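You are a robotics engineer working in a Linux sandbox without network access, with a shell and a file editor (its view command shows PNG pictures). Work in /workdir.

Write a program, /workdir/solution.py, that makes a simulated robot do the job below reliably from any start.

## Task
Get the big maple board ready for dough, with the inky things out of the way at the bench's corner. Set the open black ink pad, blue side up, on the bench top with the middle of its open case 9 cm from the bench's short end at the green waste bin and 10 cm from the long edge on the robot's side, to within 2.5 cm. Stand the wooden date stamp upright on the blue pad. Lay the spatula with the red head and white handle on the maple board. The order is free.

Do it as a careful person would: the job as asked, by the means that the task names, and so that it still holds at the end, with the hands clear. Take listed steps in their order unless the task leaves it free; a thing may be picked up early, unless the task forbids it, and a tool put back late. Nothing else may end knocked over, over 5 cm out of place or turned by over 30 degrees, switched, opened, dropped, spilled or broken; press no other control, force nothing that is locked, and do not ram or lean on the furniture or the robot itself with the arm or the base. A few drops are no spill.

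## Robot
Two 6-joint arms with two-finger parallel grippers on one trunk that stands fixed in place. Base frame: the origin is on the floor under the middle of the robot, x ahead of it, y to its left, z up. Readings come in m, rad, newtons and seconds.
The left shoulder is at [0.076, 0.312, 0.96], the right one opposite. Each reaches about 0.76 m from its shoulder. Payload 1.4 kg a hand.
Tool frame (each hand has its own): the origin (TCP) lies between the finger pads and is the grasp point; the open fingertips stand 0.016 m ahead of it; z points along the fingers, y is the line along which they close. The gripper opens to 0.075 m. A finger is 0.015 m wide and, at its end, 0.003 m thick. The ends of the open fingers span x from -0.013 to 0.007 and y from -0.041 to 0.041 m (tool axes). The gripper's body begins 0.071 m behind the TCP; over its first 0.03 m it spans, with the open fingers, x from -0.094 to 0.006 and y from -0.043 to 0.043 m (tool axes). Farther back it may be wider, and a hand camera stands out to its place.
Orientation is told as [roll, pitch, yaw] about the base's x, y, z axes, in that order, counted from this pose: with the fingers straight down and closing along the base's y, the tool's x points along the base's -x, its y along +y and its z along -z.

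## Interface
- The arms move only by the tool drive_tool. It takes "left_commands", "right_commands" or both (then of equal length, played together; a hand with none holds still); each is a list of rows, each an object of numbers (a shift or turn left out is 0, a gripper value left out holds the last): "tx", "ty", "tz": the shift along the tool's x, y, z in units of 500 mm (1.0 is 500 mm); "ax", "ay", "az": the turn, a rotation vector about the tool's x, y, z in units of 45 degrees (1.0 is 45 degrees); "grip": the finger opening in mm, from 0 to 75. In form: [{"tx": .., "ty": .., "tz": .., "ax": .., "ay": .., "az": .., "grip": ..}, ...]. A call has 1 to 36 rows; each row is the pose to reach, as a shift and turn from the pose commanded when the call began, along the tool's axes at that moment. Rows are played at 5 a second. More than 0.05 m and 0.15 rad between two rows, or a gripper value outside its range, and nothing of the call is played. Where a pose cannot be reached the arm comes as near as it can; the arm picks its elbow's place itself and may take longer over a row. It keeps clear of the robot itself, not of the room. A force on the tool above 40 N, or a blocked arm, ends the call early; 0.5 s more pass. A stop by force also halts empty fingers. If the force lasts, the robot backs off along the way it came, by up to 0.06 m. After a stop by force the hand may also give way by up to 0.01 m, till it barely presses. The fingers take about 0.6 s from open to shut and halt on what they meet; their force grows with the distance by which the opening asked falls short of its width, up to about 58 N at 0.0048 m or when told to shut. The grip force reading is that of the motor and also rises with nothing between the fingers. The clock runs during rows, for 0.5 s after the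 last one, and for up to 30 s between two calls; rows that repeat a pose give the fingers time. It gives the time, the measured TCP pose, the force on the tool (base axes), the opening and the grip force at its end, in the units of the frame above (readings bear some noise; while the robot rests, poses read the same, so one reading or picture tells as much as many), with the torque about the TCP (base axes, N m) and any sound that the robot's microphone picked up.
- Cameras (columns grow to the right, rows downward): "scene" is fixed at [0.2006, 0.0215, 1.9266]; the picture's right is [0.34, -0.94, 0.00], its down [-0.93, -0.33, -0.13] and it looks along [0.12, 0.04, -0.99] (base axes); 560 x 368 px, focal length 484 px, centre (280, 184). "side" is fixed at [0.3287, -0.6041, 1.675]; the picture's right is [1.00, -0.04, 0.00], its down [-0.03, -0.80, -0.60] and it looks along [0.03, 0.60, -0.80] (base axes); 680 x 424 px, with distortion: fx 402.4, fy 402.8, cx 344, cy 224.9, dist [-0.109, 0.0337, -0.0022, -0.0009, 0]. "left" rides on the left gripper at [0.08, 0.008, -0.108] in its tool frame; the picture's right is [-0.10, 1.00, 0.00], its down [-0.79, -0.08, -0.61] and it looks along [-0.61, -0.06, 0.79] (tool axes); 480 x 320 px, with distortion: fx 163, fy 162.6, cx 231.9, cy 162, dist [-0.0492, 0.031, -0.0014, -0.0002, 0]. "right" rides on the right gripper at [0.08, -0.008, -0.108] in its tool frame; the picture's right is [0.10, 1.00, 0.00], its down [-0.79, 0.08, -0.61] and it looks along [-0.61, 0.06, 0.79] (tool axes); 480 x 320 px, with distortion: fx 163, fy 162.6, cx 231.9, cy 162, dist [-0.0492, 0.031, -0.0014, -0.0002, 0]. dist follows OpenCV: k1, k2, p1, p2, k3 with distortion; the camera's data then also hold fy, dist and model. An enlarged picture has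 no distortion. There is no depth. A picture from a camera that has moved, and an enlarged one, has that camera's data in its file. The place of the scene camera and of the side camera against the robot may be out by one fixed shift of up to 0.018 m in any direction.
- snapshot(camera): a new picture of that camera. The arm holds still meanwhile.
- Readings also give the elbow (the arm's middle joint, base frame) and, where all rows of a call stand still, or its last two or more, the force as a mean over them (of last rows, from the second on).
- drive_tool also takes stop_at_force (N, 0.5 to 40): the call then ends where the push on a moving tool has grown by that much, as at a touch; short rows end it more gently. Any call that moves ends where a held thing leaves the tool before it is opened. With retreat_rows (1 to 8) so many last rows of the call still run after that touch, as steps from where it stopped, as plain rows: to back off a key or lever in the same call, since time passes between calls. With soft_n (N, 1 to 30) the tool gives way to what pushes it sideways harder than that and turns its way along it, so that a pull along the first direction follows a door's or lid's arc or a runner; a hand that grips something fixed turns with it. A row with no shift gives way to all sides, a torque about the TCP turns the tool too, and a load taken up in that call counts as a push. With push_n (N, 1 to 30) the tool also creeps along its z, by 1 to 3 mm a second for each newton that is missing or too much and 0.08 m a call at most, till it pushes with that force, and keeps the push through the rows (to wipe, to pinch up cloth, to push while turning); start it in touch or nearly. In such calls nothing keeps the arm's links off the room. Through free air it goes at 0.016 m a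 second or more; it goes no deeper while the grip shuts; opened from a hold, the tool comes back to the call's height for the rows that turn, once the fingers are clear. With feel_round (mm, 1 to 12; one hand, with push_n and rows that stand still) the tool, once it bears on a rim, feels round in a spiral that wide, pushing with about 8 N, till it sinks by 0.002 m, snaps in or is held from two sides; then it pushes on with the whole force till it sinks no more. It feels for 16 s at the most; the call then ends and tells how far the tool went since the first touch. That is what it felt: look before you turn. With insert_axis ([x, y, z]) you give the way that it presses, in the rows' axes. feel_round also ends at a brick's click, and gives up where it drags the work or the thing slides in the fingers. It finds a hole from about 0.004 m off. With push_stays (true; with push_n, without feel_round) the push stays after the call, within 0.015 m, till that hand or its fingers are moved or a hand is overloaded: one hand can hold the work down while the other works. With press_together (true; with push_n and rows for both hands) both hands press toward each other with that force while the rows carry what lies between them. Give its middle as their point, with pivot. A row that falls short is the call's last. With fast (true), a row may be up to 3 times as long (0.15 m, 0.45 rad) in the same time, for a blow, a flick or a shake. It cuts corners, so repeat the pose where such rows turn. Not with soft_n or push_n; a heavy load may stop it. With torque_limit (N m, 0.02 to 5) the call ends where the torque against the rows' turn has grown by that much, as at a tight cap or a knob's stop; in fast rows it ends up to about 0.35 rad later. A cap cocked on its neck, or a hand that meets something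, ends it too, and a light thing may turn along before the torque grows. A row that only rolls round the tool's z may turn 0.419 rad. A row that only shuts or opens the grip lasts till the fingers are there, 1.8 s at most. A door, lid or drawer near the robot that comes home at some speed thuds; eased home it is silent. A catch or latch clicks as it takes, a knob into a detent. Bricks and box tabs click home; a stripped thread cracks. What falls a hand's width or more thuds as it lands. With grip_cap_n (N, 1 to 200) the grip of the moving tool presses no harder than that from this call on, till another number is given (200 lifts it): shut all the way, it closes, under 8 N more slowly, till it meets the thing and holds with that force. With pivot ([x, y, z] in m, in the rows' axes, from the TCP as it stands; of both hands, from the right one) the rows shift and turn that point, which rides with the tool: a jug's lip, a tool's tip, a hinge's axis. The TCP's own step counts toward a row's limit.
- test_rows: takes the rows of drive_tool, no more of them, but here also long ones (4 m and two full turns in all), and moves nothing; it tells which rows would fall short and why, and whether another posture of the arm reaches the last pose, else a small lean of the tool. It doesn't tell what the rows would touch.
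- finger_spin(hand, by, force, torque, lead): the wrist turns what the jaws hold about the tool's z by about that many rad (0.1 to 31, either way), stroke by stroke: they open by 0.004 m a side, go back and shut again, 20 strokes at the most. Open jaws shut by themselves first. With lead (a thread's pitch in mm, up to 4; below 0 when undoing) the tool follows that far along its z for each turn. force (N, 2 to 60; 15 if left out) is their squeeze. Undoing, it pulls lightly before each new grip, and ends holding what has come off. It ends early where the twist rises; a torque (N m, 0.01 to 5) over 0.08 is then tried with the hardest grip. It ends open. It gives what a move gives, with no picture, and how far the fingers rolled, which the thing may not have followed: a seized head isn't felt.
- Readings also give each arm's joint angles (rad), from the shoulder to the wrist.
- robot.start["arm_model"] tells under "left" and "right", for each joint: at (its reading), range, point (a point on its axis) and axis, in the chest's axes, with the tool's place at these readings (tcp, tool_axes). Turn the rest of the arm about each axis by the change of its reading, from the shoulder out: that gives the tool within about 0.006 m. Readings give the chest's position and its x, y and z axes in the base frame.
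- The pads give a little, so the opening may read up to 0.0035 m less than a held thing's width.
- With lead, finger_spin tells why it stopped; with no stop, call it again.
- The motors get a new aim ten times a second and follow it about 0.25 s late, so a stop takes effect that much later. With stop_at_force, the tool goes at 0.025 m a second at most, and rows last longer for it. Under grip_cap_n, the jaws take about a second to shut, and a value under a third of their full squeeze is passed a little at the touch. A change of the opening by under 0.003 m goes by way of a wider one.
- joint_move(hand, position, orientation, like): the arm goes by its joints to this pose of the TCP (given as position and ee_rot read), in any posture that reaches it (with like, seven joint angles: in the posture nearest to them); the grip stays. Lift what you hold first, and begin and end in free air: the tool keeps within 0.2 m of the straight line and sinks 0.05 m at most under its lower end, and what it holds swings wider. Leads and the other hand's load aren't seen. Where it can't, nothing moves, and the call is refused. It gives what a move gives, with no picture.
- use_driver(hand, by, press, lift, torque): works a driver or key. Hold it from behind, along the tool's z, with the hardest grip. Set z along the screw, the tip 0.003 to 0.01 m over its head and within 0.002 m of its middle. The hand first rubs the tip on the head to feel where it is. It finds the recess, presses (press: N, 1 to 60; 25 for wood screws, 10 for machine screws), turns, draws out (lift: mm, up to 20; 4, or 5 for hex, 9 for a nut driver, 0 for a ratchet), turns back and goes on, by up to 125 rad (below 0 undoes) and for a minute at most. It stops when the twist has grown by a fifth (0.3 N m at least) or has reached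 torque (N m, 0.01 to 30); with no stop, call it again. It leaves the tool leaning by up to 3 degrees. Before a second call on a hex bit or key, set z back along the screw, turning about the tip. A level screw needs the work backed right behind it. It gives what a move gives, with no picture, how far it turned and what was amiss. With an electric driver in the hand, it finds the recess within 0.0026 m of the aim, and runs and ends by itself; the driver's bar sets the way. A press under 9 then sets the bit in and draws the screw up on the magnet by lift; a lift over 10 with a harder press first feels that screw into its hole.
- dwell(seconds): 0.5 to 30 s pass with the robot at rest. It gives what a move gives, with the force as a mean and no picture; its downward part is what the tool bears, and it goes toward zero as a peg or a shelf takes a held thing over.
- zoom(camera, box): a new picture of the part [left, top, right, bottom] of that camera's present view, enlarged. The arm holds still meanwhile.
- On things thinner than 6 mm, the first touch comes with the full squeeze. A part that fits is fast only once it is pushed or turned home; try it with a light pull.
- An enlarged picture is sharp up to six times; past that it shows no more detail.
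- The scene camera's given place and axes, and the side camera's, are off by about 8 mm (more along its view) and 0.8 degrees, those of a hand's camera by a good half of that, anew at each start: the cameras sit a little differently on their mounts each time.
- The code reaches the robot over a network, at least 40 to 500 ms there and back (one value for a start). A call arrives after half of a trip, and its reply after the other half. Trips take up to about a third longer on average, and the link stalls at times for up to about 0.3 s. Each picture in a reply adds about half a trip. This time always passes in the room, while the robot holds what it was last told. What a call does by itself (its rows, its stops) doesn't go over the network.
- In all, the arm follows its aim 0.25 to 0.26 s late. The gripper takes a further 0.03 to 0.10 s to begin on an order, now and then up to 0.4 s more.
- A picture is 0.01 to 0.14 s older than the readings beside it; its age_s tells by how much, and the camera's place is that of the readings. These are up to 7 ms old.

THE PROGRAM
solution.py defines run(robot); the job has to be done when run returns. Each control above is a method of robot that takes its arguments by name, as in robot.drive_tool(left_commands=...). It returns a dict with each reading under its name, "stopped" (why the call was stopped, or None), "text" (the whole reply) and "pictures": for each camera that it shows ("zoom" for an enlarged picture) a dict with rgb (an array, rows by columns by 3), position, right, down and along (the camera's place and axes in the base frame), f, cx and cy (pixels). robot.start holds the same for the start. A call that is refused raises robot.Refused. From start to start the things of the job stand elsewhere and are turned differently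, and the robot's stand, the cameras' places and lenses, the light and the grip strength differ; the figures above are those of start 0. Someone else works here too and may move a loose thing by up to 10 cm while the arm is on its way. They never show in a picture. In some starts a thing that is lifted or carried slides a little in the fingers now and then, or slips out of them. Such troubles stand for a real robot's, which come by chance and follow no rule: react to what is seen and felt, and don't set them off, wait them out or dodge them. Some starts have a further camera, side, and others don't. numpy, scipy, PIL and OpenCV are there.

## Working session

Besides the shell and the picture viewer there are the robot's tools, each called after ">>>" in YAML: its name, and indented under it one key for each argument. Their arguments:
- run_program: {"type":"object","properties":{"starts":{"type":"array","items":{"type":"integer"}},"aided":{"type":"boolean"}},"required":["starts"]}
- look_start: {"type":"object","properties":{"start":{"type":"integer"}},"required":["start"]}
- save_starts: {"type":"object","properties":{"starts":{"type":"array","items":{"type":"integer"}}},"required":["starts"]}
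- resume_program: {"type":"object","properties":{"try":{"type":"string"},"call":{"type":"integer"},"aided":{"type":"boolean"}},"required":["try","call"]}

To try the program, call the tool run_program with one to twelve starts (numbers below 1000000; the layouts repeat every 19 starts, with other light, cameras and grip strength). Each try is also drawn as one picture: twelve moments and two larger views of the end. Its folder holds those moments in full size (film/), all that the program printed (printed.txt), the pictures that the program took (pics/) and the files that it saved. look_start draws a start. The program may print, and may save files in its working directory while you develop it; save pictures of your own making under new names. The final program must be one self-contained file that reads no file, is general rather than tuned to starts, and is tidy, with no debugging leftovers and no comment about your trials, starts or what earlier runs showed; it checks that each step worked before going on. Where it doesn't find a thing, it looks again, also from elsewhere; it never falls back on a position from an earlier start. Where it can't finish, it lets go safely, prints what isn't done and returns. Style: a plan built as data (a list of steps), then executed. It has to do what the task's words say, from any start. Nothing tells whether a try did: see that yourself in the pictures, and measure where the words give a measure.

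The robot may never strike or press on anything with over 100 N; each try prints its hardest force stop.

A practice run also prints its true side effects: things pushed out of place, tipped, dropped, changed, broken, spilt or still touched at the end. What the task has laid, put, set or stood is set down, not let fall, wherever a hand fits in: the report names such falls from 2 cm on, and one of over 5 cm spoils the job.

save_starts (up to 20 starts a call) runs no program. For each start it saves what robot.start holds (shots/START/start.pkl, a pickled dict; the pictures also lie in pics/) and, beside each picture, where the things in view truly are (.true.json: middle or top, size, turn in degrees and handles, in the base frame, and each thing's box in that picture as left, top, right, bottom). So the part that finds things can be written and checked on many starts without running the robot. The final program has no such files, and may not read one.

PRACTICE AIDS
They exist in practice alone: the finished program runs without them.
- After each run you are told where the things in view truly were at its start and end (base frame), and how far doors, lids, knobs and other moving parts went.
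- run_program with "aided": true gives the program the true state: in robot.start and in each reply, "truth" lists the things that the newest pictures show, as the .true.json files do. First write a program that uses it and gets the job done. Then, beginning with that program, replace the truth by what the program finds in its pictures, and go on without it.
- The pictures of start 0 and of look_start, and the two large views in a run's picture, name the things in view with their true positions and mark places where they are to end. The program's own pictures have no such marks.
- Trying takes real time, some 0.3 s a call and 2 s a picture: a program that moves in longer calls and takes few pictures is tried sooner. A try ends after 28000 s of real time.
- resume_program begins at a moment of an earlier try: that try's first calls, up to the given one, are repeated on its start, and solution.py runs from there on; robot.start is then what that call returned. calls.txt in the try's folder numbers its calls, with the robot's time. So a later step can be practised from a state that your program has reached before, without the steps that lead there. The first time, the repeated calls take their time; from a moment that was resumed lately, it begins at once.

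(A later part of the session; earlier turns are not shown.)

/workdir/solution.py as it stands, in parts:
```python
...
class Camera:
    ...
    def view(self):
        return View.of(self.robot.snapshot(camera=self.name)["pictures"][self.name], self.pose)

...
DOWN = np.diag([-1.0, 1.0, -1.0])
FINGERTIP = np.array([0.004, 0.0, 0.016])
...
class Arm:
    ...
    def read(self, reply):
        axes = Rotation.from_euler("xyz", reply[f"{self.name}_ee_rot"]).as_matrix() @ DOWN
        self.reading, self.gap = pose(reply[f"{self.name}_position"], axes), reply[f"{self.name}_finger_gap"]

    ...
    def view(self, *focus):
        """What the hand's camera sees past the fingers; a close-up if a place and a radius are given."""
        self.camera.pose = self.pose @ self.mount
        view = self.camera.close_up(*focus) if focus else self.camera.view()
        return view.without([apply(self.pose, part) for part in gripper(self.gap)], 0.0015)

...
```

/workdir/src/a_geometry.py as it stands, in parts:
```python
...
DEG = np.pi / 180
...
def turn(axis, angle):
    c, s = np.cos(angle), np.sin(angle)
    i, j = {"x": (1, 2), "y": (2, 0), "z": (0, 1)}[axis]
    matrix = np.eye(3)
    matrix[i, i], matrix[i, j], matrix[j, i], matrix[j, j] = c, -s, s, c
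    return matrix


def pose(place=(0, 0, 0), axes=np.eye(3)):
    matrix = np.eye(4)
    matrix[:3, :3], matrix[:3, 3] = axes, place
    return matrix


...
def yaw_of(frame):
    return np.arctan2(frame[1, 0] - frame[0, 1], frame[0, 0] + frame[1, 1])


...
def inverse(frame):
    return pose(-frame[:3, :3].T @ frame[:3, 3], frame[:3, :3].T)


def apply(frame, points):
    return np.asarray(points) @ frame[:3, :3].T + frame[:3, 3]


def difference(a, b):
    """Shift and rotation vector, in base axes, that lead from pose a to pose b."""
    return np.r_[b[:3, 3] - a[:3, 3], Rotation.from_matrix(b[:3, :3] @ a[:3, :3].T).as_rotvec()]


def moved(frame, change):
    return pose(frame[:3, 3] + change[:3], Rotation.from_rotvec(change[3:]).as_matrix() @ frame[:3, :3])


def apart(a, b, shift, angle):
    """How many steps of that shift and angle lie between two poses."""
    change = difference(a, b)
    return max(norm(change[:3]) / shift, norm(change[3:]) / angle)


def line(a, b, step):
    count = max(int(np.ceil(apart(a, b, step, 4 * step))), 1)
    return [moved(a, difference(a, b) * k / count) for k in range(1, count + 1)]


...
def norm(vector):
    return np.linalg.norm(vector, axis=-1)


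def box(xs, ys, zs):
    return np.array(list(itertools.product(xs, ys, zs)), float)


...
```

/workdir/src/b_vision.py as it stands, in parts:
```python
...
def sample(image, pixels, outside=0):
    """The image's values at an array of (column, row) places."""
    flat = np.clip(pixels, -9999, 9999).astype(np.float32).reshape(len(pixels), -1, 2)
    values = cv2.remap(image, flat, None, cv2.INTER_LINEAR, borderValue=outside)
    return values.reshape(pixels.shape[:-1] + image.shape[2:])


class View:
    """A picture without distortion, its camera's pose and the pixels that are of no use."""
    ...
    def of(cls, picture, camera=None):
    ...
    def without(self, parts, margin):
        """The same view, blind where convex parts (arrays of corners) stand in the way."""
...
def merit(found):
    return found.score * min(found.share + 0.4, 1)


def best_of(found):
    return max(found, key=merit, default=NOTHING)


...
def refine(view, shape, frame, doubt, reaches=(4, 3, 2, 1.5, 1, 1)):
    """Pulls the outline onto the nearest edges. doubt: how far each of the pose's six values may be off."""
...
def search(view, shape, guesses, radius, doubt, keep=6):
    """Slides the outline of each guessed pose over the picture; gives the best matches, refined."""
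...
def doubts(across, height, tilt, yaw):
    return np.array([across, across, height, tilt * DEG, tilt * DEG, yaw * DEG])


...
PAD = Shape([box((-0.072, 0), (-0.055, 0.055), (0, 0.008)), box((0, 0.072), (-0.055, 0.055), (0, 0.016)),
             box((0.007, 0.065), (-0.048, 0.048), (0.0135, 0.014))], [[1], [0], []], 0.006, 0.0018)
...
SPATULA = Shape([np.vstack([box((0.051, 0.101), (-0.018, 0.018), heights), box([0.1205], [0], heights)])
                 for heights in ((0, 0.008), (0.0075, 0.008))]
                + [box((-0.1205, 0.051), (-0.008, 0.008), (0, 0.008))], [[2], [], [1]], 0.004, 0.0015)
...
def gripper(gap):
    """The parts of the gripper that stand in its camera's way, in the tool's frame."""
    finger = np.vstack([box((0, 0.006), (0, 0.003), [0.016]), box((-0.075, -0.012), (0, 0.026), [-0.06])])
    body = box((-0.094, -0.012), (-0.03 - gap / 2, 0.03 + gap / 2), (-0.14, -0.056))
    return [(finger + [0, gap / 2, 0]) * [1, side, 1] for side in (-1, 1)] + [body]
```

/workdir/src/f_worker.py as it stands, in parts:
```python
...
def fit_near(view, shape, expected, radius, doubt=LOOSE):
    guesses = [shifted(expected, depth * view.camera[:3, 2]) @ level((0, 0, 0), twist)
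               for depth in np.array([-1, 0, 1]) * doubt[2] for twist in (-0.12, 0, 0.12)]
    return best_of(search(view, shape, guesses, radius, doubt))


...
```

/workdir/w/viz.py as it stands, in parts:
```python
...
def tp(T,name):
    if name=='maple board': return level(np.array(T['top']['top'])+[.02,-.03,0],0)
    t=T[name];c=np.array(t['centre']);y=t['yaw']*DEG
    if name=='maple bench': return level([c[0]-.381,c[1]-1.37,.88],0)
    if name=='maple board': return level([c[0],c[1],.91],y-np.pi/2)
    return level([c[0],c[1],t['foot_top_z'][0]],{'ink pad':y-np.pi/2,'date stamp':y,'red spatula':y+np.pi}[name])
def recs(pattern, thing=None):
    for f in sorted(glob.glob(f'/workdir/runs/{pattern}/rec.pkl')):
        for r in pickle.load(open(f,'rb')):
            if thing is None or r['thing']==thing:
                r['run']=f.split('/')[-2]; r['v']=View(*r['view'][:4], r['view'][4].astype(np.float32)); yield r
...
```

View /workdir/w/a.png

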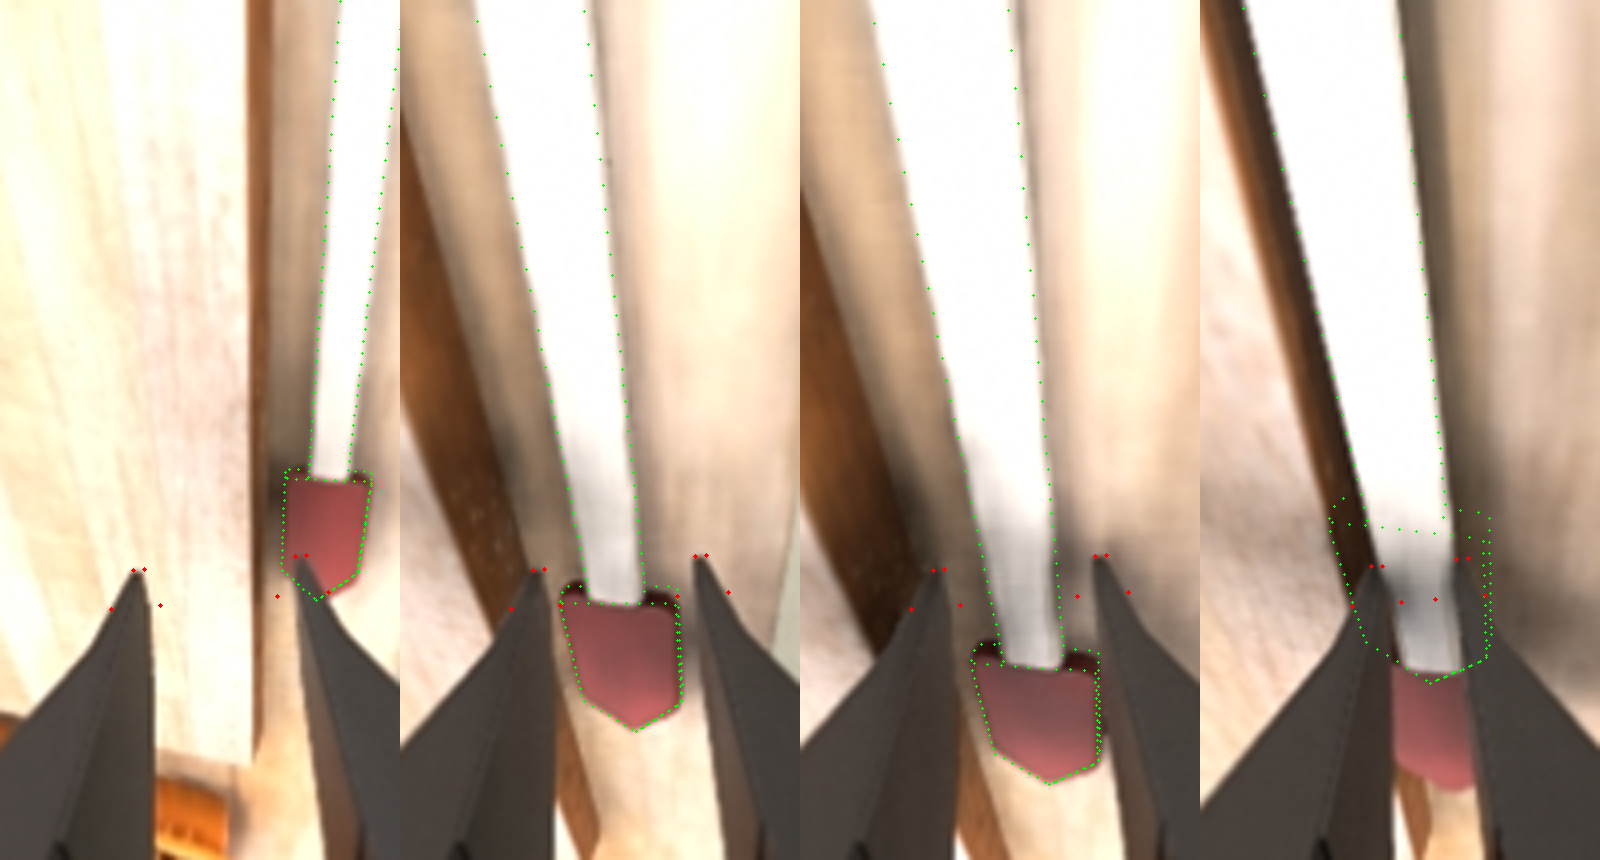

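```bash
cd /workdir && cat > w/man.py <<'EOF'
from viz import *
def squareness(view, axes, prior=4*DEG, dbg=False):
    grey=np.clip((view.light-3)*98,0,255).astype(np.uint8)
    grey=cv2.cvtColor(view.rgb,cv2.COLOR_RGB2GRAY)
    ends=cv2.createLineSegmentDetector().detect(grey)[0].reshape(-1,2,2)
    lengths=norm(ends[:,1]-ends[:,0])
    ok=(lengths>18)&(sample(view.blind,ends.mean(1),1)<.3)
    ends,lengths=ends[ok],lengths[ok]
    rays=view.rays(ends); rays/=norm(rays)[...,None]
    planes=np.cross(rays[:,0],rays[:,1]); planes/=norm(planes)[:,None]
    # expected scatter of plane . axis
    sig=(0.25*DEG+ 12*DEG/lengths[:,None]*np.sqrt(1-(rays.mean(1)@axes)**2))
    grid=box(*[np.arange(-8,8.1,1)*DEG]*3)
    J=np.cross(planes[:,None],axes.T)   # n,3(axis),3
    r0=planes@axes
    res=r0+np.einsum('nki,gi->gnk',J,grid)
    w=np.minimum(lengths,80)/80
    sc=(np.exp(-.5*(res/(sig+.4*DEG))**2).max(2)*w).sum(1)-.5*(norm(grid)/prior)**2*.5
    c=grid[np.argmax(sc)]
    for _ in range(6):
        r=r0+J@c
        W=np.exp(-.5*(r/(1.5*sig))**2)*(abs(r)==abs(r).min(1,keepdims=True))/sig**2
        H=np.einsum('nk,nki,nkj->ij',W,J,J)+np.eye(3)/prior**2
        c=-np.linalg.solve(H,np.einsum('nk,nki,nk->i',W,J,r0))
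    if dbg:
        im=view.rgb.copy()
        for e,ww,s in zip(ends,W,sig):
            k=np.argmax(ww); col=[(255,0,0),(0,200,0),(0,0,255)][k] if ww[k]*s[k]**2>.3 else (255,255,0)
            cv2.line(im,tuple(e[0].astype(int)),tuple(e[1].astype(int)),col,1)
        return c,np.sqrt(np.diag(np.linalg.inv(H))),im
    return c,np.sqrt(np.diag(np.linalg.inv(H)))
if __name__=='__main__':
  print(cv2.__version__)
  ims=[];E=[]
  for r in recs('015*','ink pad'):
    if r['kind']!='sight' or r['truth']['ink pad']['tilt']>0: continue
    v=r['v'];t0=time.time(); c,sd,im=squareness(v,np.eye(3),dbg=True);dt=time.time()-t0
    f=fit_near(v,PAD,r['expected'],.04)
    if f.score<.85: continue
    e=difference(tp(r['truth'],'ink pad'),moved(f.pose,np.r_[0,0,0,c]))[3:]/DEG
    E.append(np.r_[e,sd/DEG,f.share])
    if norm(e)>3 and len(ims)<6: ims.append(im);print(r['run'],r['n'],e.round(1),(c/DEG).round(1),(sd/DEG).round(1),round(f.share,2))
  E=np.array(E);print(len(E),dt,'mean',E[:,:3].mean(0),'sd',E[:,:3].std(0),np.percentile(norm(E[:,:3]),[50,80,90,95,100]))
  if ims: grid(ims,3)
EOF
python3 w/man.py
```

```text
4.12.0
015_start1 74 [ 2.3 -3.   1.2] [ 1.9 -0.2 -0.5] [0.2 0.2 0.1] 0.8
015_start1 92 [-0.2 -1.3  2.8] [ 0.2 -0.1  0.2] [0.2 0.2 0.1] 0.52
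015_start1 96 [-1.7 -2.6  4. ] [-0.2 -1.3  0.4] [0.2 0.2 0.2] 0.48
015_start10 47 [ 1.6 -3.1  0.6] [-0.3 -0.7 -0.8] [0.2 0.2 0.1] 0.71
015_start13 75 [ 2.2 -0.3  2.2] [ 0.1 -0.1  1.9] [0.1 0.1 0.1] 0.43
015_start2 54 [ 0.6 -3.2  0.6] [-0.3 -0.3 -0.5] [0.2 0.2 0.1] 0.76
86 0.04999685287475586 mean [ 0.5151 -0.758   0.2215] sd [0.6885 0.9267 0.8759] [1.0543 2.2049 3.0052 3.4446 5.0425]
```

```bash
cd /workdir && cat > w/t.py <<'EOF'
from man import *
import re
last=None
for run in sorted(glob.glob('runs/015*')):
    corr={}
    L=open(run+'/log.txt').read().split('\n'); out={'l':[], 'r':[]}
    R={}
    for l in L:
        m=re.match(r'\[(\d+)\]    play (\w) \d+ \[(.*?)\] h(\S+) l(\S+) r(\S+)',l)
        if m: R[int(m[1])]=m[2]
    pics={}
    for f in glob.glob(run+'/pics/*.json'):
        if 'left' in f or 'right' in f:
            j=json.load(open(f)); 
            if 'position' in j: pics[f]=j
    for f in sorted(pics)[2:]:
        j=pics[f]; j['rgb']=np.array(Image.open(f[:-5]+'.png').convert('RGB')); j.setdefault('f',j.get('fx'))
        v=View.of(j); side=1 if 'left' in f else -1
        A=np.column_stack([[-.1*side,1,0],[-.79,-.08*side,-.61],[-.61,-.06*side,.79]]); u,_,w=np.linalg.svd(A)
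        tool=v.camera@inverse(pose((.078,.008*side,-.107),u@w))
        v=v.without([apply(tool,p) for g in (0.0,.04,.075) for p in gripper(g)],.0015)
        c,sd=squareness(v,np.eye(3))
        out['l' if side>0 else 'r'].append('%d,%d,%d'%tuple(np.round(c/DEG))+('!' if sd.max()>.8*DEG else ''))
    print(run[9:],'R',' '.join(out['r'][:22])); print('       L',' '.join(out['l'][:24]))
EOF
ls runs/015_start1/pics | head -8; cat $(ls runs/015_start1/pics/*right.json | sed -n 3p) | head -c 600; python3 w/t.py
```

```text
000_left.json
000_left.png
000_right.json
000_right.png
000_scene.json
000_scene.png
000_side.json
000_side.png
{"position": [0.3972, -0.0421, 0.9981], "right": [-0.027, 0.9996, 0.0016], "down": [0.2252, 0.0045, 0.9743], "along": [0.9739, 0.0267, -0.2252], "f": 163.0, "cx": 231.9, "cy": 162.0, "fy": 162.6, "dist": [-0.0492, 0.031, -0.0014, -0.0002, 0], "model": "radial", "age_s": 0.026}start1 R -4,1,2 -4,1,3 -4,1,3 -4,1,3 -4,1,3 -4,1,3 -4,1,3 -3,1,3 -3,1,2 -4,1,3 -3,1,3 -1,1,3
       L 1,0,-1 1,-1,0 1,0,-2 1,-1,0 0,-1,0 0,-1,0 0,0,0 1,-1,0 -2,-1,-1 -2,0,0 -2,0,-1 -2,0,0 -2,0,-1 -2,0,0 -2,0,-1 -2,0,-1
start10 R 3,-3,-1 2,-4,-1 2,-4,-1 3,-4,1 1,-4,-1 0,-4,-1 1,-5,-1 1,-4,0 0,-4,-1
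       L 1,0,0 1,-1,0 1,1,-2 0,0,-3 2,-1,1 2,-2,1 1,-1,1 2,-2,3 1,-1,-1 0,0,-1 1,-1,-1 0,0,0 1,-1,-1 0,-1,0 0,0,-1 0,0,-1 0,3,-1 0,-1,-1 0,-6,-1 0,0,-1
start11 R -1,2,-1 -1,2,-1 -1,2,-1 -1,2,-1 -1,2,-1 -1,2,-1 -1,2,-1 0,2,-1 0,2,-1 0,2,-1 0,2,-1 0,2,-1 0,2,-2 0,2,-1 0,2,-1 0,2,-1 0,2,-1 0,2,-1 1,2,-1 0,2,-1 0,2,-1 0,2,-1
       L 3,1,-1 3,1,-1 3,1,-1 3,0,-1 3,1,-1 3,1,-1 3,1,-1 3,1,-1 2,1,-1 2,1,-1 2,1,-1 2,1,-1
start12 R -2,5,0 -2,5,0 -2,5,1 -2,5,1 0,5,1 0,5,0 0,6,0 0,6,0 1,6,-1
       L 3,2,1 2,3,-1 1,5,-6 2,4,-1 2,4,0 4,4,0 4,4,0 3,4,0 4,4,0 2,4,1 3,3,1 3,3,1 3,3,1 1,4,0 1,4,0 1,4,1 1,4,0
start13 R 3,2,-3 3,2,-3 3,2,-3 3,2,-3 4,1,-3 4,1,-3 4,1,-3 4,1,-4 3,1,-5 3,2,0 3,3,0 3,3,-1 2,3,-1 6,3,-1 5,3,-2 5,3,-3 5,2,-3
       L 1,0,-2 1,0,-2 1,0,-2 1,0,-2 1,0,-2 2,-1,-2 2,0,-1 2,-1,-2 2,0,-1
start14 R 2,-4,1 2,-4,1 2,-4,2 1,-4,0 -1,-5,0 0,-6,1 -1,-5,0 0,-6,1 1,-6,1
       L 3,4,-2 1,5,-8 3,0,-3 2,-2,-5 2,-2,-5 4,-6,-5 3,2,-1 3,2,0 3,2,0 3,2,-1 2,3,-1 2,4,-1 2,3,-1 2,3,-1 2,4,-1 2,3,-1 -1,4,-1 -1,3,-1 -1,4,-1 0,3,-1
start2 R 0,2,-1 0,2,-1 1,1,0 1,1,0 1,1,0 1,1,0 2,1,-1 2,1,0 1,1,0 2,1,0 1,1,-2 1,1,2 1,2,1 1,2,1 0,3,-1 1,2,1 1,1,1 1,1,1 1,1,0 1,1,0
       L 2,2,-2 2,2,-2 2,1,-2 1,1,-2 0,2,-2 0,2,-2 0,0,-2 0,1,-2
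start3 R 2,-2,-4 2,-3,-4 2,-3,-4 2,-3,-3 1,-2,-4 1,-3,-4 1,-3,-4 1,-3,-4 0,-3,-4 3,-1,-3 3,-1,-4 4,-2,-3 3,-1,-4 3,-1,-3 0,1,-2 0,1,-2 1,1,-2 1,1,-1
       L 1,-3,0 1,-3,0 0,-3,1 0,-3,1 1,-2,0 1,-2,0 1,-3,0 1,-2,0
start4 R 1,-2,2 1,-2,2 1,-3,2 1,-3,2 0,-3,2 -1,-4,2 0,-4,2 0,-4,2 2,-4,2
       L 3,2,0 3,3,1 3,2,0 3,1,0 3,1,1 3,1,1 4,0,0 4,0,1 3,1,0 2,0,0 2,0,0 2,1,0 2,0,0 2,0,0 2,1,-1 1,-1,0 1,-6,0 2,2,0
start6 R 2,-2,-2 2,-2,-2 2,-2,-2 2,-2,-2 2,-2,-2 1,-2,-3 2,-2,-2 2,-2,-1 0,-2,-3
       L 2,1,1 2,2,1 1,1,0! 4,-1,6 3,0,0 3,0,1 4,0,1 3,1,0 0,1,0 0,1,0 0,1,0 0,1,0 0,1,0 0,1,0 -1,1,-1 0,0,0
start8 R 0,0,1 0,0,1 0,0,1 0,-1,1 0,-1,1 0,-1,1 0,-1,1 0,-1,1 1,-1,0
       L -5,-8,2 -4,-9,3 -5,-8,1 -5,-7,1 -5,-8,2 -5,-7,2 -5,-7,4 -4,-7,4 -5,-6,4 -4,-7,4 -3,-9,4 -3,-10,4 -3,-10,4 -3,-10,4 -3,-10,3 -3,-9,3 -3,-9,4 -2,-9,4 -2,-8,4 -2,-8,3 -2,-7,3 -2,-7,4 -2,-7,3 -2,2,4
start9 R -1,-2,1 -1,-2,1 -1,-2,0 -2,-2,0 -1,-2,0 -1,-2,2 -1,-2,1 -1,-2,1 -1,-2,1 -1,-2,1 -1,-2,1 -2,-2,1 -2,-2,0 -1,-2,1 -1,-2,1 0,-3,2 -1,-3,0 -3,-2,-6 0,-2,2 0,-3,1 -1,-2,0 -1,-2,0
       L -1,0,2 -1,0,2 -1,0,2 -1,1,2 -1,2,2 -1,1,2 -1,-1,1 -1,1,2
```

```bash
cd /workdir && cat > w/hv.py <<'EOF'
from man import *
def hand_views(pattern):
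  for run in sorted(glob.glob('runs/'+pattern)):
    for hand in ('right','left'):
      seq=[]
      for f in sorted(glob.glob(run+f'/pics/*{hand}.json'))[1:26]:
        j=json.load(open(f))
        if 'position' not in j: continue
        j['rgb']=np.array(Image.open(f[:-5]+'.png').convert('RGB'))
        v=View.of(j); side=1 if hand=='left' else -1
        A=np.column_stack([[-.1*side,1,0],[-.79,-.08*side,-.61],[-.61,-.06*side,.79]]); u,_,w=np.linalg.svd(A)
        tool=v.camera@inverse(pose((.078,.008*side,-.107),u@w))
        v=v.without([apply(tool,p) for g in (0.0,.04,.075) for p in gripper(g)],.0015)
        seq.append((v,tool))
      yield run[14:]+hand[0],seq
if __name__=='__main__':
    want={'10l':[18],'12l':[2],'14l':[1,5],'4l':[16],'6l':[3],'8l':[23],'9r':[17]};ims=[]
    for k,seq in hand_views('015*'):
        for i in want.get(k,[]): ims.append(squareness(seq[i][0],np.eye(3),dbg=True)[2])
    grid(ims,3)
EOF
python3 w/hv.py
```

```text
(no output)
```

View /workdir/w/a.png

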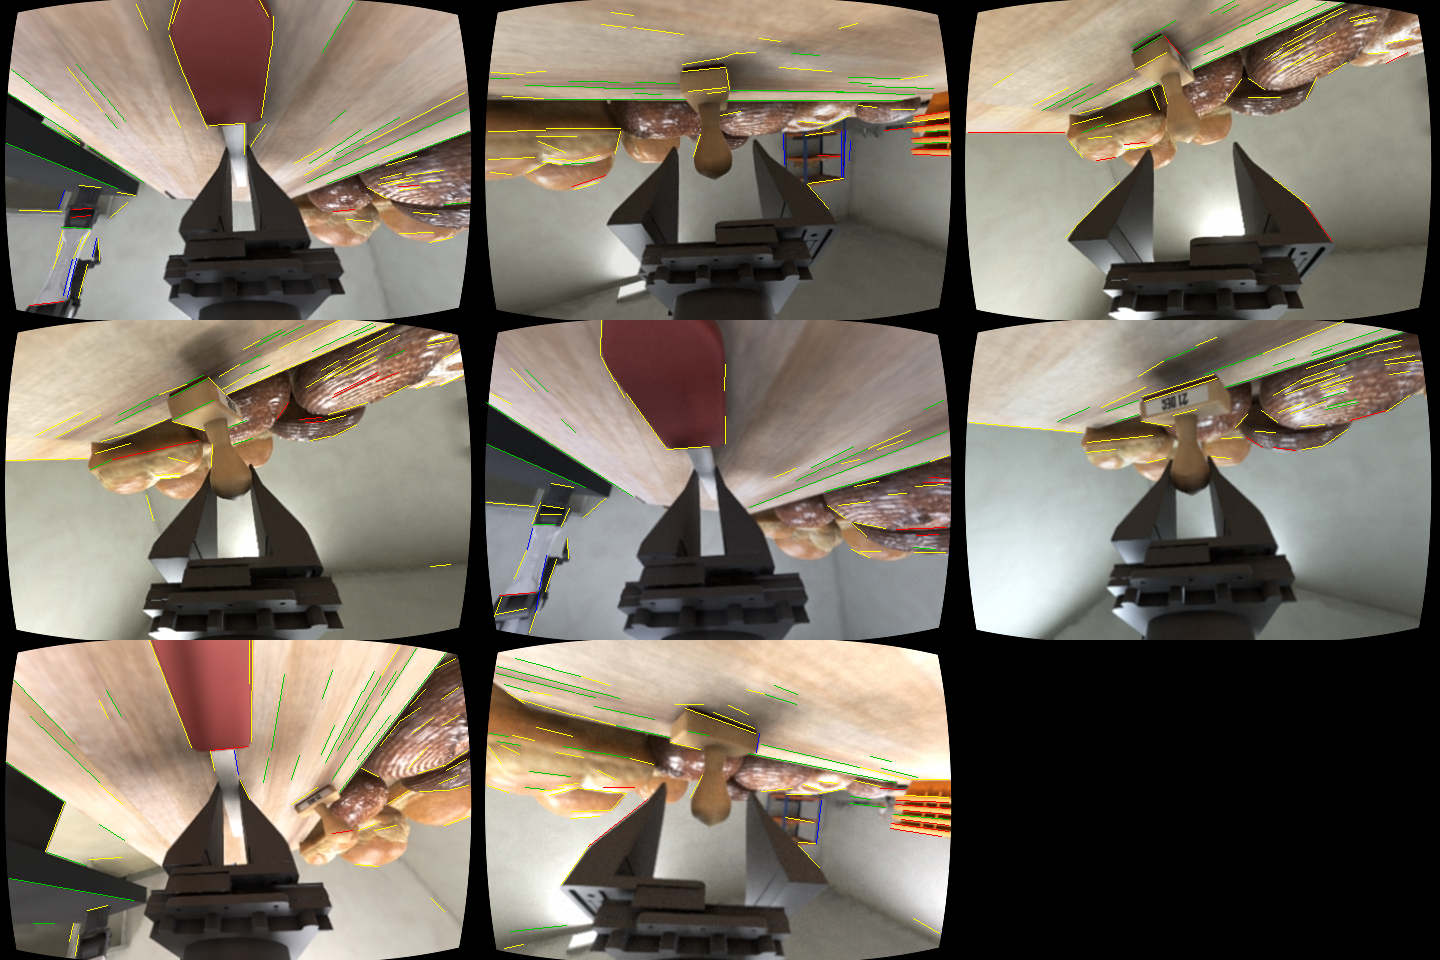

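```bash
cd /workdir && cat > w/t.py <<'EOF'
from hv import *
def sq(view, axes, spread, K=1., p=2, temper=.5):
    lines=cv2.createLineSegmentDetector().detect(cv2.cvtColor(view.rgb,cv2.COLOR_RGB2GRAY))[0]
    ends=lines.reshape(-1,2,2)
    ends=ends[(norm(ends[:,1]-ends[:,0])>18)&(sample(view.blind,ends.mean(1),1)<.3)]
    lengths=norm(ends[:,1]-ends[:,0])[:,None]
    rays=view.rays(ends); rays/=norm(rays)[...,None]
    planes=np.cross(rays[:,0],rays[:,1]); planes/=norm(planes)[:,None]
    sig=(0.5+ 15/lengths*np.sqrt(1-(rays.mean(1)@axes)**2))*DEG
    z=box(*[np.linspace(-3.5,3.5,29)]*3); z=z[norm(z)<3.6]
    turns=z@np.linalg.cholesky(spread).T
    res=(planes@axes+np.tensordot(turns,np.cross(planes[:,None],axes.T),(1,2)))/sig
    odds=temper*np.log1p((K*(lengths/20)**p*DEG/sig*np.exp(-.5*res**2)).sum(2)).sum(1)-.5*norm(z)**2
    w=np.exp(odds-odds.max())
    return np.average(turns,0,w),np.cov(turns.T,aweights=w,bias=True)
for k,seq in hand_views('015*'):
    if k[-1]=='r' and k not in ('9r','13r','3r','14r'): continue
    c=np.zeros(3);P=np.eye(3)*(4*DEG)**2;last=None;o=[];t0=time.time()
    for v,tool in seq:
        if last is not None: P=P+np.eye(3)*(min(.7+apart(last,tool,.15,.7),2)*DEG)**2
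        last=tool
        v=View(v.rgb,moved(v.camera,np.r_[0,0,0,c]),v.focal,v.centre,v.blind)
        d,P=sq(v,np.eye(3),P); c=c+d
        o.append('%d,%d,%d'%tuple(np.round(c/DEG))+'!'*int(np.sqrt(np.diag(P).max())/DEG))
    print(k,' '.join(o),'%.2fs'%((time.time()-t0)/len(seq)))
EOF
python3 w/t.py
```

```text
1l 1,0,-1! 1,-1,0! 1,0,-1! 1,0,-1! 0,-1,0 0,-1,0 0,-1,0 1,-1,0 -2,-1,-1 -2,0,-1 -2,0,-1 -2,0,0 -2,0,-1 -2,0,0 -2,0,0 -2,0,-1 0.07s
10l 1,-1,1! 1,-1,0! 2,-1,1! 1,0,0! 2,-1,1 2,-1,1 2,-1,1 2,-2,2 1,-1,-1 0,-1,-1 0,-1,-1 0,-1,-1 1,-1,-1 0,-1,0 0,-1,-1 0,0,-1 0,0,-1! 0,-1,-1! 0,0,-1! 0,0,-1 0.07s
11l 3,1,-1 3,1,-1 3,1,-1 3,1,-1 3,1,-1 3,1,-1 3,1,-1 3,1,-1 2,1,-1 2,1,-1 2,1,-1 2,1,-1 0.06s
12l 3,2,0! 3,3,1! 3,4,1! 2,4,-1! 2,4,-1! 4,4,0 4,4,0 4,4,0 4,4,0 2,3,1 3,3,1 3,3,1 3,3,1 1,4,0 1,4,1 1,4,1 1,4,0 0.07s
13r 3,2,-3 3,2,-3 3,2,-3 3,2,-3 4,2,-4 4,1,-3 4,1,-3 4,1,-4 3,1,-5 3,2,-1 3,3,-1 3,3,-1 3,3,-1 5,3,-1 5,3,-2 5,3,-2 5,3,-2 0.08s
13l 1,0,-2 1,0,-2 1,0,-2 1,0,-2 1,0,-2 2,0,-2! 2,0,-2 2,-1,-1 2,-1,-1 0.08s
14r 2,-5,1 2,-4,1 2,-4,1 1,-4,1 -1,-5,0 0,-5,1 -1,-5,1 0,-6,1 0,-6,1 0.07s
14l 3,3,-2!!! 3,3,-3!!! 3,2,-3!! 2,0,-3!! 2,-1,-4! 3,-3,-4!!! 3,2,-1 3,2,0 3,2,0 3,2,-1 2,3,-1 2,4,-1 2,3,-1 2,4,-1 2,4,-1 2,4,-1 -1,4,-1 -1,3,-1 -1,4,-1 -1,3,-1 0.06s
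2l 1,2,-2 2,2,-2 1,1,-2 1,1,-2 0,2,-2! 0,2,-2! 0,1,-2! 0,1,-2! 0.05s
3r 2,-3,-4 2,-3,-4 2,-3,-4 2,-3,-3 1,-3,-4 1,-3,-4 1,-3,-4 1,-3,-4 0,-3,-4 3,-2,-3! 3,-2,-3! 4,-2,-3! 3,-1,-4! 3,-1,-3 1,0,-2 1,1,-2 1,1,-2 1,1,-2 0.08s
3l 1,-3,0 1,-3,0 0,-3,1 0,-3,0 1,-2,0 1,-2,0 1,-2,1 1,-2,0 0.08s
4l 3,2,0! 3,2,1! 3,2,0 3,2,0 3,1,0 4,1,1 4,0,0 4,0,0 4,0,0 2,0,0 2,0,0 2,0,0 2,0,0 2,0,0 2,1,0! 1,0,0! 1,-1,0! 1,1,0! 0.07s
6l 1,1,0!! 2,1,1!! 2,1,2!! 3,0,3!! 3,0,1! 3,1,0 3,0,1 3,1,0 0,1,-1 0,1,0 0,1,0 0,0,0 -1,1,0! 0,1,0! -1,1,0 0,1,0! 0.06s
8l -5,-5,1!!! -5,-7,1!! -6,-7,0! -6,-7,1! -5,-7,1! -5,-7,1! -5,-7,4 -5,-7,4 -5,-6,4 -4,-7,4 -3,-9,4 -3,-9,3 -3,-10,4 -3,-10,3 -3,-10,3 -3,-9,3 -3,-9,3 -3,-9,3 -3,-7,3 -2,-7,3 -2,-7,3 -2,-7,4 -2,-7,3 -2,-7,3! -2,-7,3 0.07s
9r -1,-2,1 -1,-2,1 -1,-3,1 -1,-3,1 -1,-2,0 -1,-2,1 -1,-2,1 -1,-2,1 -1,-2,1 -1,-2,2 -1,-1,1 -2,-2,1 -1,-2,0 -1,-2,1 -1,-2,1 0,-3,2 -1,-3,1 -1,-2,1! 0,-2,1! 0,-2,1! -1,-2,0 -1,-2,0 -1,-2,1 -1,-2,1 0.09s
9l -2,0,2 -1,0,2 -1,0,2 -1,0,2 -1,1,2! -1,1,2 -1,0,2! -1,1,2 0.07s
```

```bash
cd /workdir && for f in runs/015*/log.txt; do grep -E "choose|hold" $f | grep -v TROUBLE | python3 -c "
import sys,re,numpy as np
k=0
for l in sys.stdin:
    if 'choose' in l: k=0; continue
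    m=re.search(r'hold (.*?) ([\d.]+)/([\d.]+) change \((.*?)\)',l); v=np.array([float(x) for x in m[4].replace('|','').split()])
    if m[1]!='spatula' and (np.linalg.norm(v[:3])>4.5 or np.linalg.norm(v[3:])>4): print('$f'[14:-8],k,l[:88])
    k+=1
"; done
cat > w/t.py <<'EOF'
from viz import *
def old(v,tool,grip,shape):
    g=[tool@pose(axes=turn("y",s*DEG))@inverse(grip) for s in range(-24,25,6)]
    return best_of(search(v,shape,g,.02,doubts(.008,.008,5,5)))
def new(v,tool,grip,shape):
    tip=pose(FINGERTIP)
    g=[tool@tip@pose(axes=turn("y",s*DEG))@inverse(tip)@inverse(grip) for s in range(-24,25,6)]
    F=search(v,shape,g,.012,doubts(.004,.004,2,3))+[refine(v,shape,tool@inverse(grip),doubts(.004,.004,2,3))]
    return max(F,key=lambda f:merit(f)-.03*apart(f.pose,tool@inverse(grip),.01,.1))
run=None
for r in recs('015*','spatula'):
    if r['kind']!='hold': first=None; continue
    if first is None: first=inverse(r['expected'])@r['tool']; print('\n',r['run'][9:],'h',round(yaw_of(first@pose(axes=DOWN))/DEG),end=': ')
    e=r['tool']@inverse(first)
    o=[]
    for fn in (old,new):
        f=fn(r['v'],r['tool'],first,SPATULA); d=difference(np.eye(4),inverse(e)@f.pose); o.append('%.0f,%.0f;%.0f'%(d[0]*1e3,d[2]*1e3,d[4]/DEG))
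    print(' > '.join(o),'%.2f'%merit(f),end=' | ')
EOF
python3 w/t.py
```

```text
10 0 [29] hold ink pad 0.92/0.72 change (10 3 0 | 0.3 2.1 0.6) tilt 2.3 err (27 -1 0 | -0.1 2
10 1 [31] hold ink pad 0.95/0.72 change (-7 -2 1 | 0.4 -1.2 -0.5) tilt 0.5 err (18 4 3 | 0.2 
10 3 [81] hold date stamp 0.86/0.82 change (-0 -0 1 | 1.9 3.7 -0.2) tilt 3.2 err (6 -3 2 | 4.
12 0 [28] hold ink pad 0.93/0.72 change (4 3 1 | -0.3 0.4 -0.3) tilt 0.5 err (-24 -3 1 | -0.3
13 0 [32] hold ink pad 0.92/0.73 change (9 5 -2 | 0.6 1.3 0.9) tilt 1.8 err (12 14 0 | 0.1 1.
13 2 [37] hold ink pad 0.94/0.72 change (-5 -1 3 | 0.7 1.8 -1.2) tilt 1.9 err (3 5 -2 | 1.0 1
14 0 [34] hold ink pad 0.92/0.73 change (3 5 2 | 0.9 -0.1 -1.1) tilt 1.0 err (27 -2 2 | 0.9 0
2 0 [36] hold ink pad 0.91/0.72 change (10 4 0 | 1.1 1.3 1.1) tilt 1.9 err (22 -10 2 | 1.1 1
2 3 [90] hold date stamp 0.76/0.84 change (-0 -0 1 | 0.3 5.8 0.5) tilt 3.3 err (10 -18 1 | 5
3 0 [28] hold ink pad 0.92/0.71 change (2 4 1 | -1.1 0.4 0.1) tilt 1.9 err (6 -5 2 | -1.6 1.
4 0 [30] hold ink pad 0.91/0.73 change (9 3 1 | -0.2 1.2 1.3) tilt 2.0 err (43 6 1 | -0.8 1.
4 1 [32] hold ink pad 0.96/0.74 change (-6 -1 0 | 0.5 -1.2 -1.2) tilt 0.4 err (35 10 1 | -0.
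8 0 [31] hold ink pad 0.89/0.70 change (5 3 1 | -0.6 0.8 -0.6) tilt 1.8 err (21 -7 3 | -1.0 
9 0 [61] hold ink pad 0.93/0.71 change (6 4 2 | 0.2 0.4 -1.7) tilt 0.7 err (14 3 4 | 0.0 0.7
9 2 [107] hold date stamp 0.80/0.84 change (4 2 -0 | 2.8 -6.1 -1.2) tilt 6.4 err (15 1 1 | 2

 1 h -180: 3,12;9 > -0,1;0 0.76 | 1,0;0 > 1,0;0 0.80 | 1,0;0 > 1,0;0 0.81 | 2,0;0 > 2,1;0 0.82 | 
 10 h -180: 0,-8;-6 > 1,1;0 0.76 | 
 10 h -180: 1,0;0 > 1,0;0 0.80 | 3,0;0 > 0,-0;0 0.77 | 2,0;0 > 1,-0;0 0.79 | 3,1;0 > 2,0;0 0.80 | 
 11 h -180: 0,1;1 > 0,1;0 0.84 | 
 11 h -180: 1,0;0 > 1,0;0 0.84 | 1,0;-0 > 1,0;0 0.85 | 1,0;0 > 1,0;0 0.84 | 1,0;-0 > 1,0;-0 0.86 | 
 12 h -180: 1,1;0 > 1,1;0 0.80 | 1,1;0 > 0,1;0 0.80 | 0,1;0 > 0,1;0 0.82 | 1,1;-2 > 1,1;-1 0.84 | 
 13 h -3: -1,-2;-1 > 0,-1;0 0.67 | 0,-2;-1 > -0,-1;0 0.68 | -17,-9;9 > 0,-1;-0 0.65 | -12,2;21 > -7,0;21 0.71 | 
 14 h 180: -1,-5;-4 > -1,1;1 0.81 | -1,-4;-3 > -1,1;0 0.81 | -1,1;1 > -1,1;0 0.81 | -1,1;1 > -1,0;0 0.84 | 
 2 h -180: -0,7;3 > -2,8;5 0.82 | -0,6;2 > -1,3;1 0.77 | -0,6;2 > -1,8;5 0.84 | 1,6;6 > 0,5;6 0.83 | 
 3 h -180: 1,3;2 > 1,1;1 0.78 | 1,2;2 > 1,1;1 0.80 | 1,2;2 > 1,4;4 0.80 | 1,3;2 > 1,2;1 0.82 | 
 4 h 179: 0,5;4 > 1,6;5 0.79 | -0,2;2 > -0,0;1 0.74 | 1,3;2 > 0,1;1 0.76 | 1,1;1 > 0,0;1 0.75 | 
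 6 h -180: 2,9;7 > -0,1;0 0.74 | 1,2;1 > -0,1;0 0.80 | 1,3;1 > 0,1;1 0.81 | 1,3;2 > 0,1;0 0.80 | 
 8 h 2: -21,2;16 > 0,6;4 0.67 | 
 8 h 176: 1,8;6 > 1,1;0 0.76 | 0,3;2 > 0,2;1 0.80 | 1,3;2 > 1,2;0 0.79 | 1,3;2 > 1,2;0 0.80 | 
 9 h -1: -21,-7;13 > -0,0;0 0.64 | -19,-8;13 > -0,0;0 0.64 | -16,-7;15 > -1,1;0 0.61 | -19,3;22 > -2,5;14 0.66 | 
```

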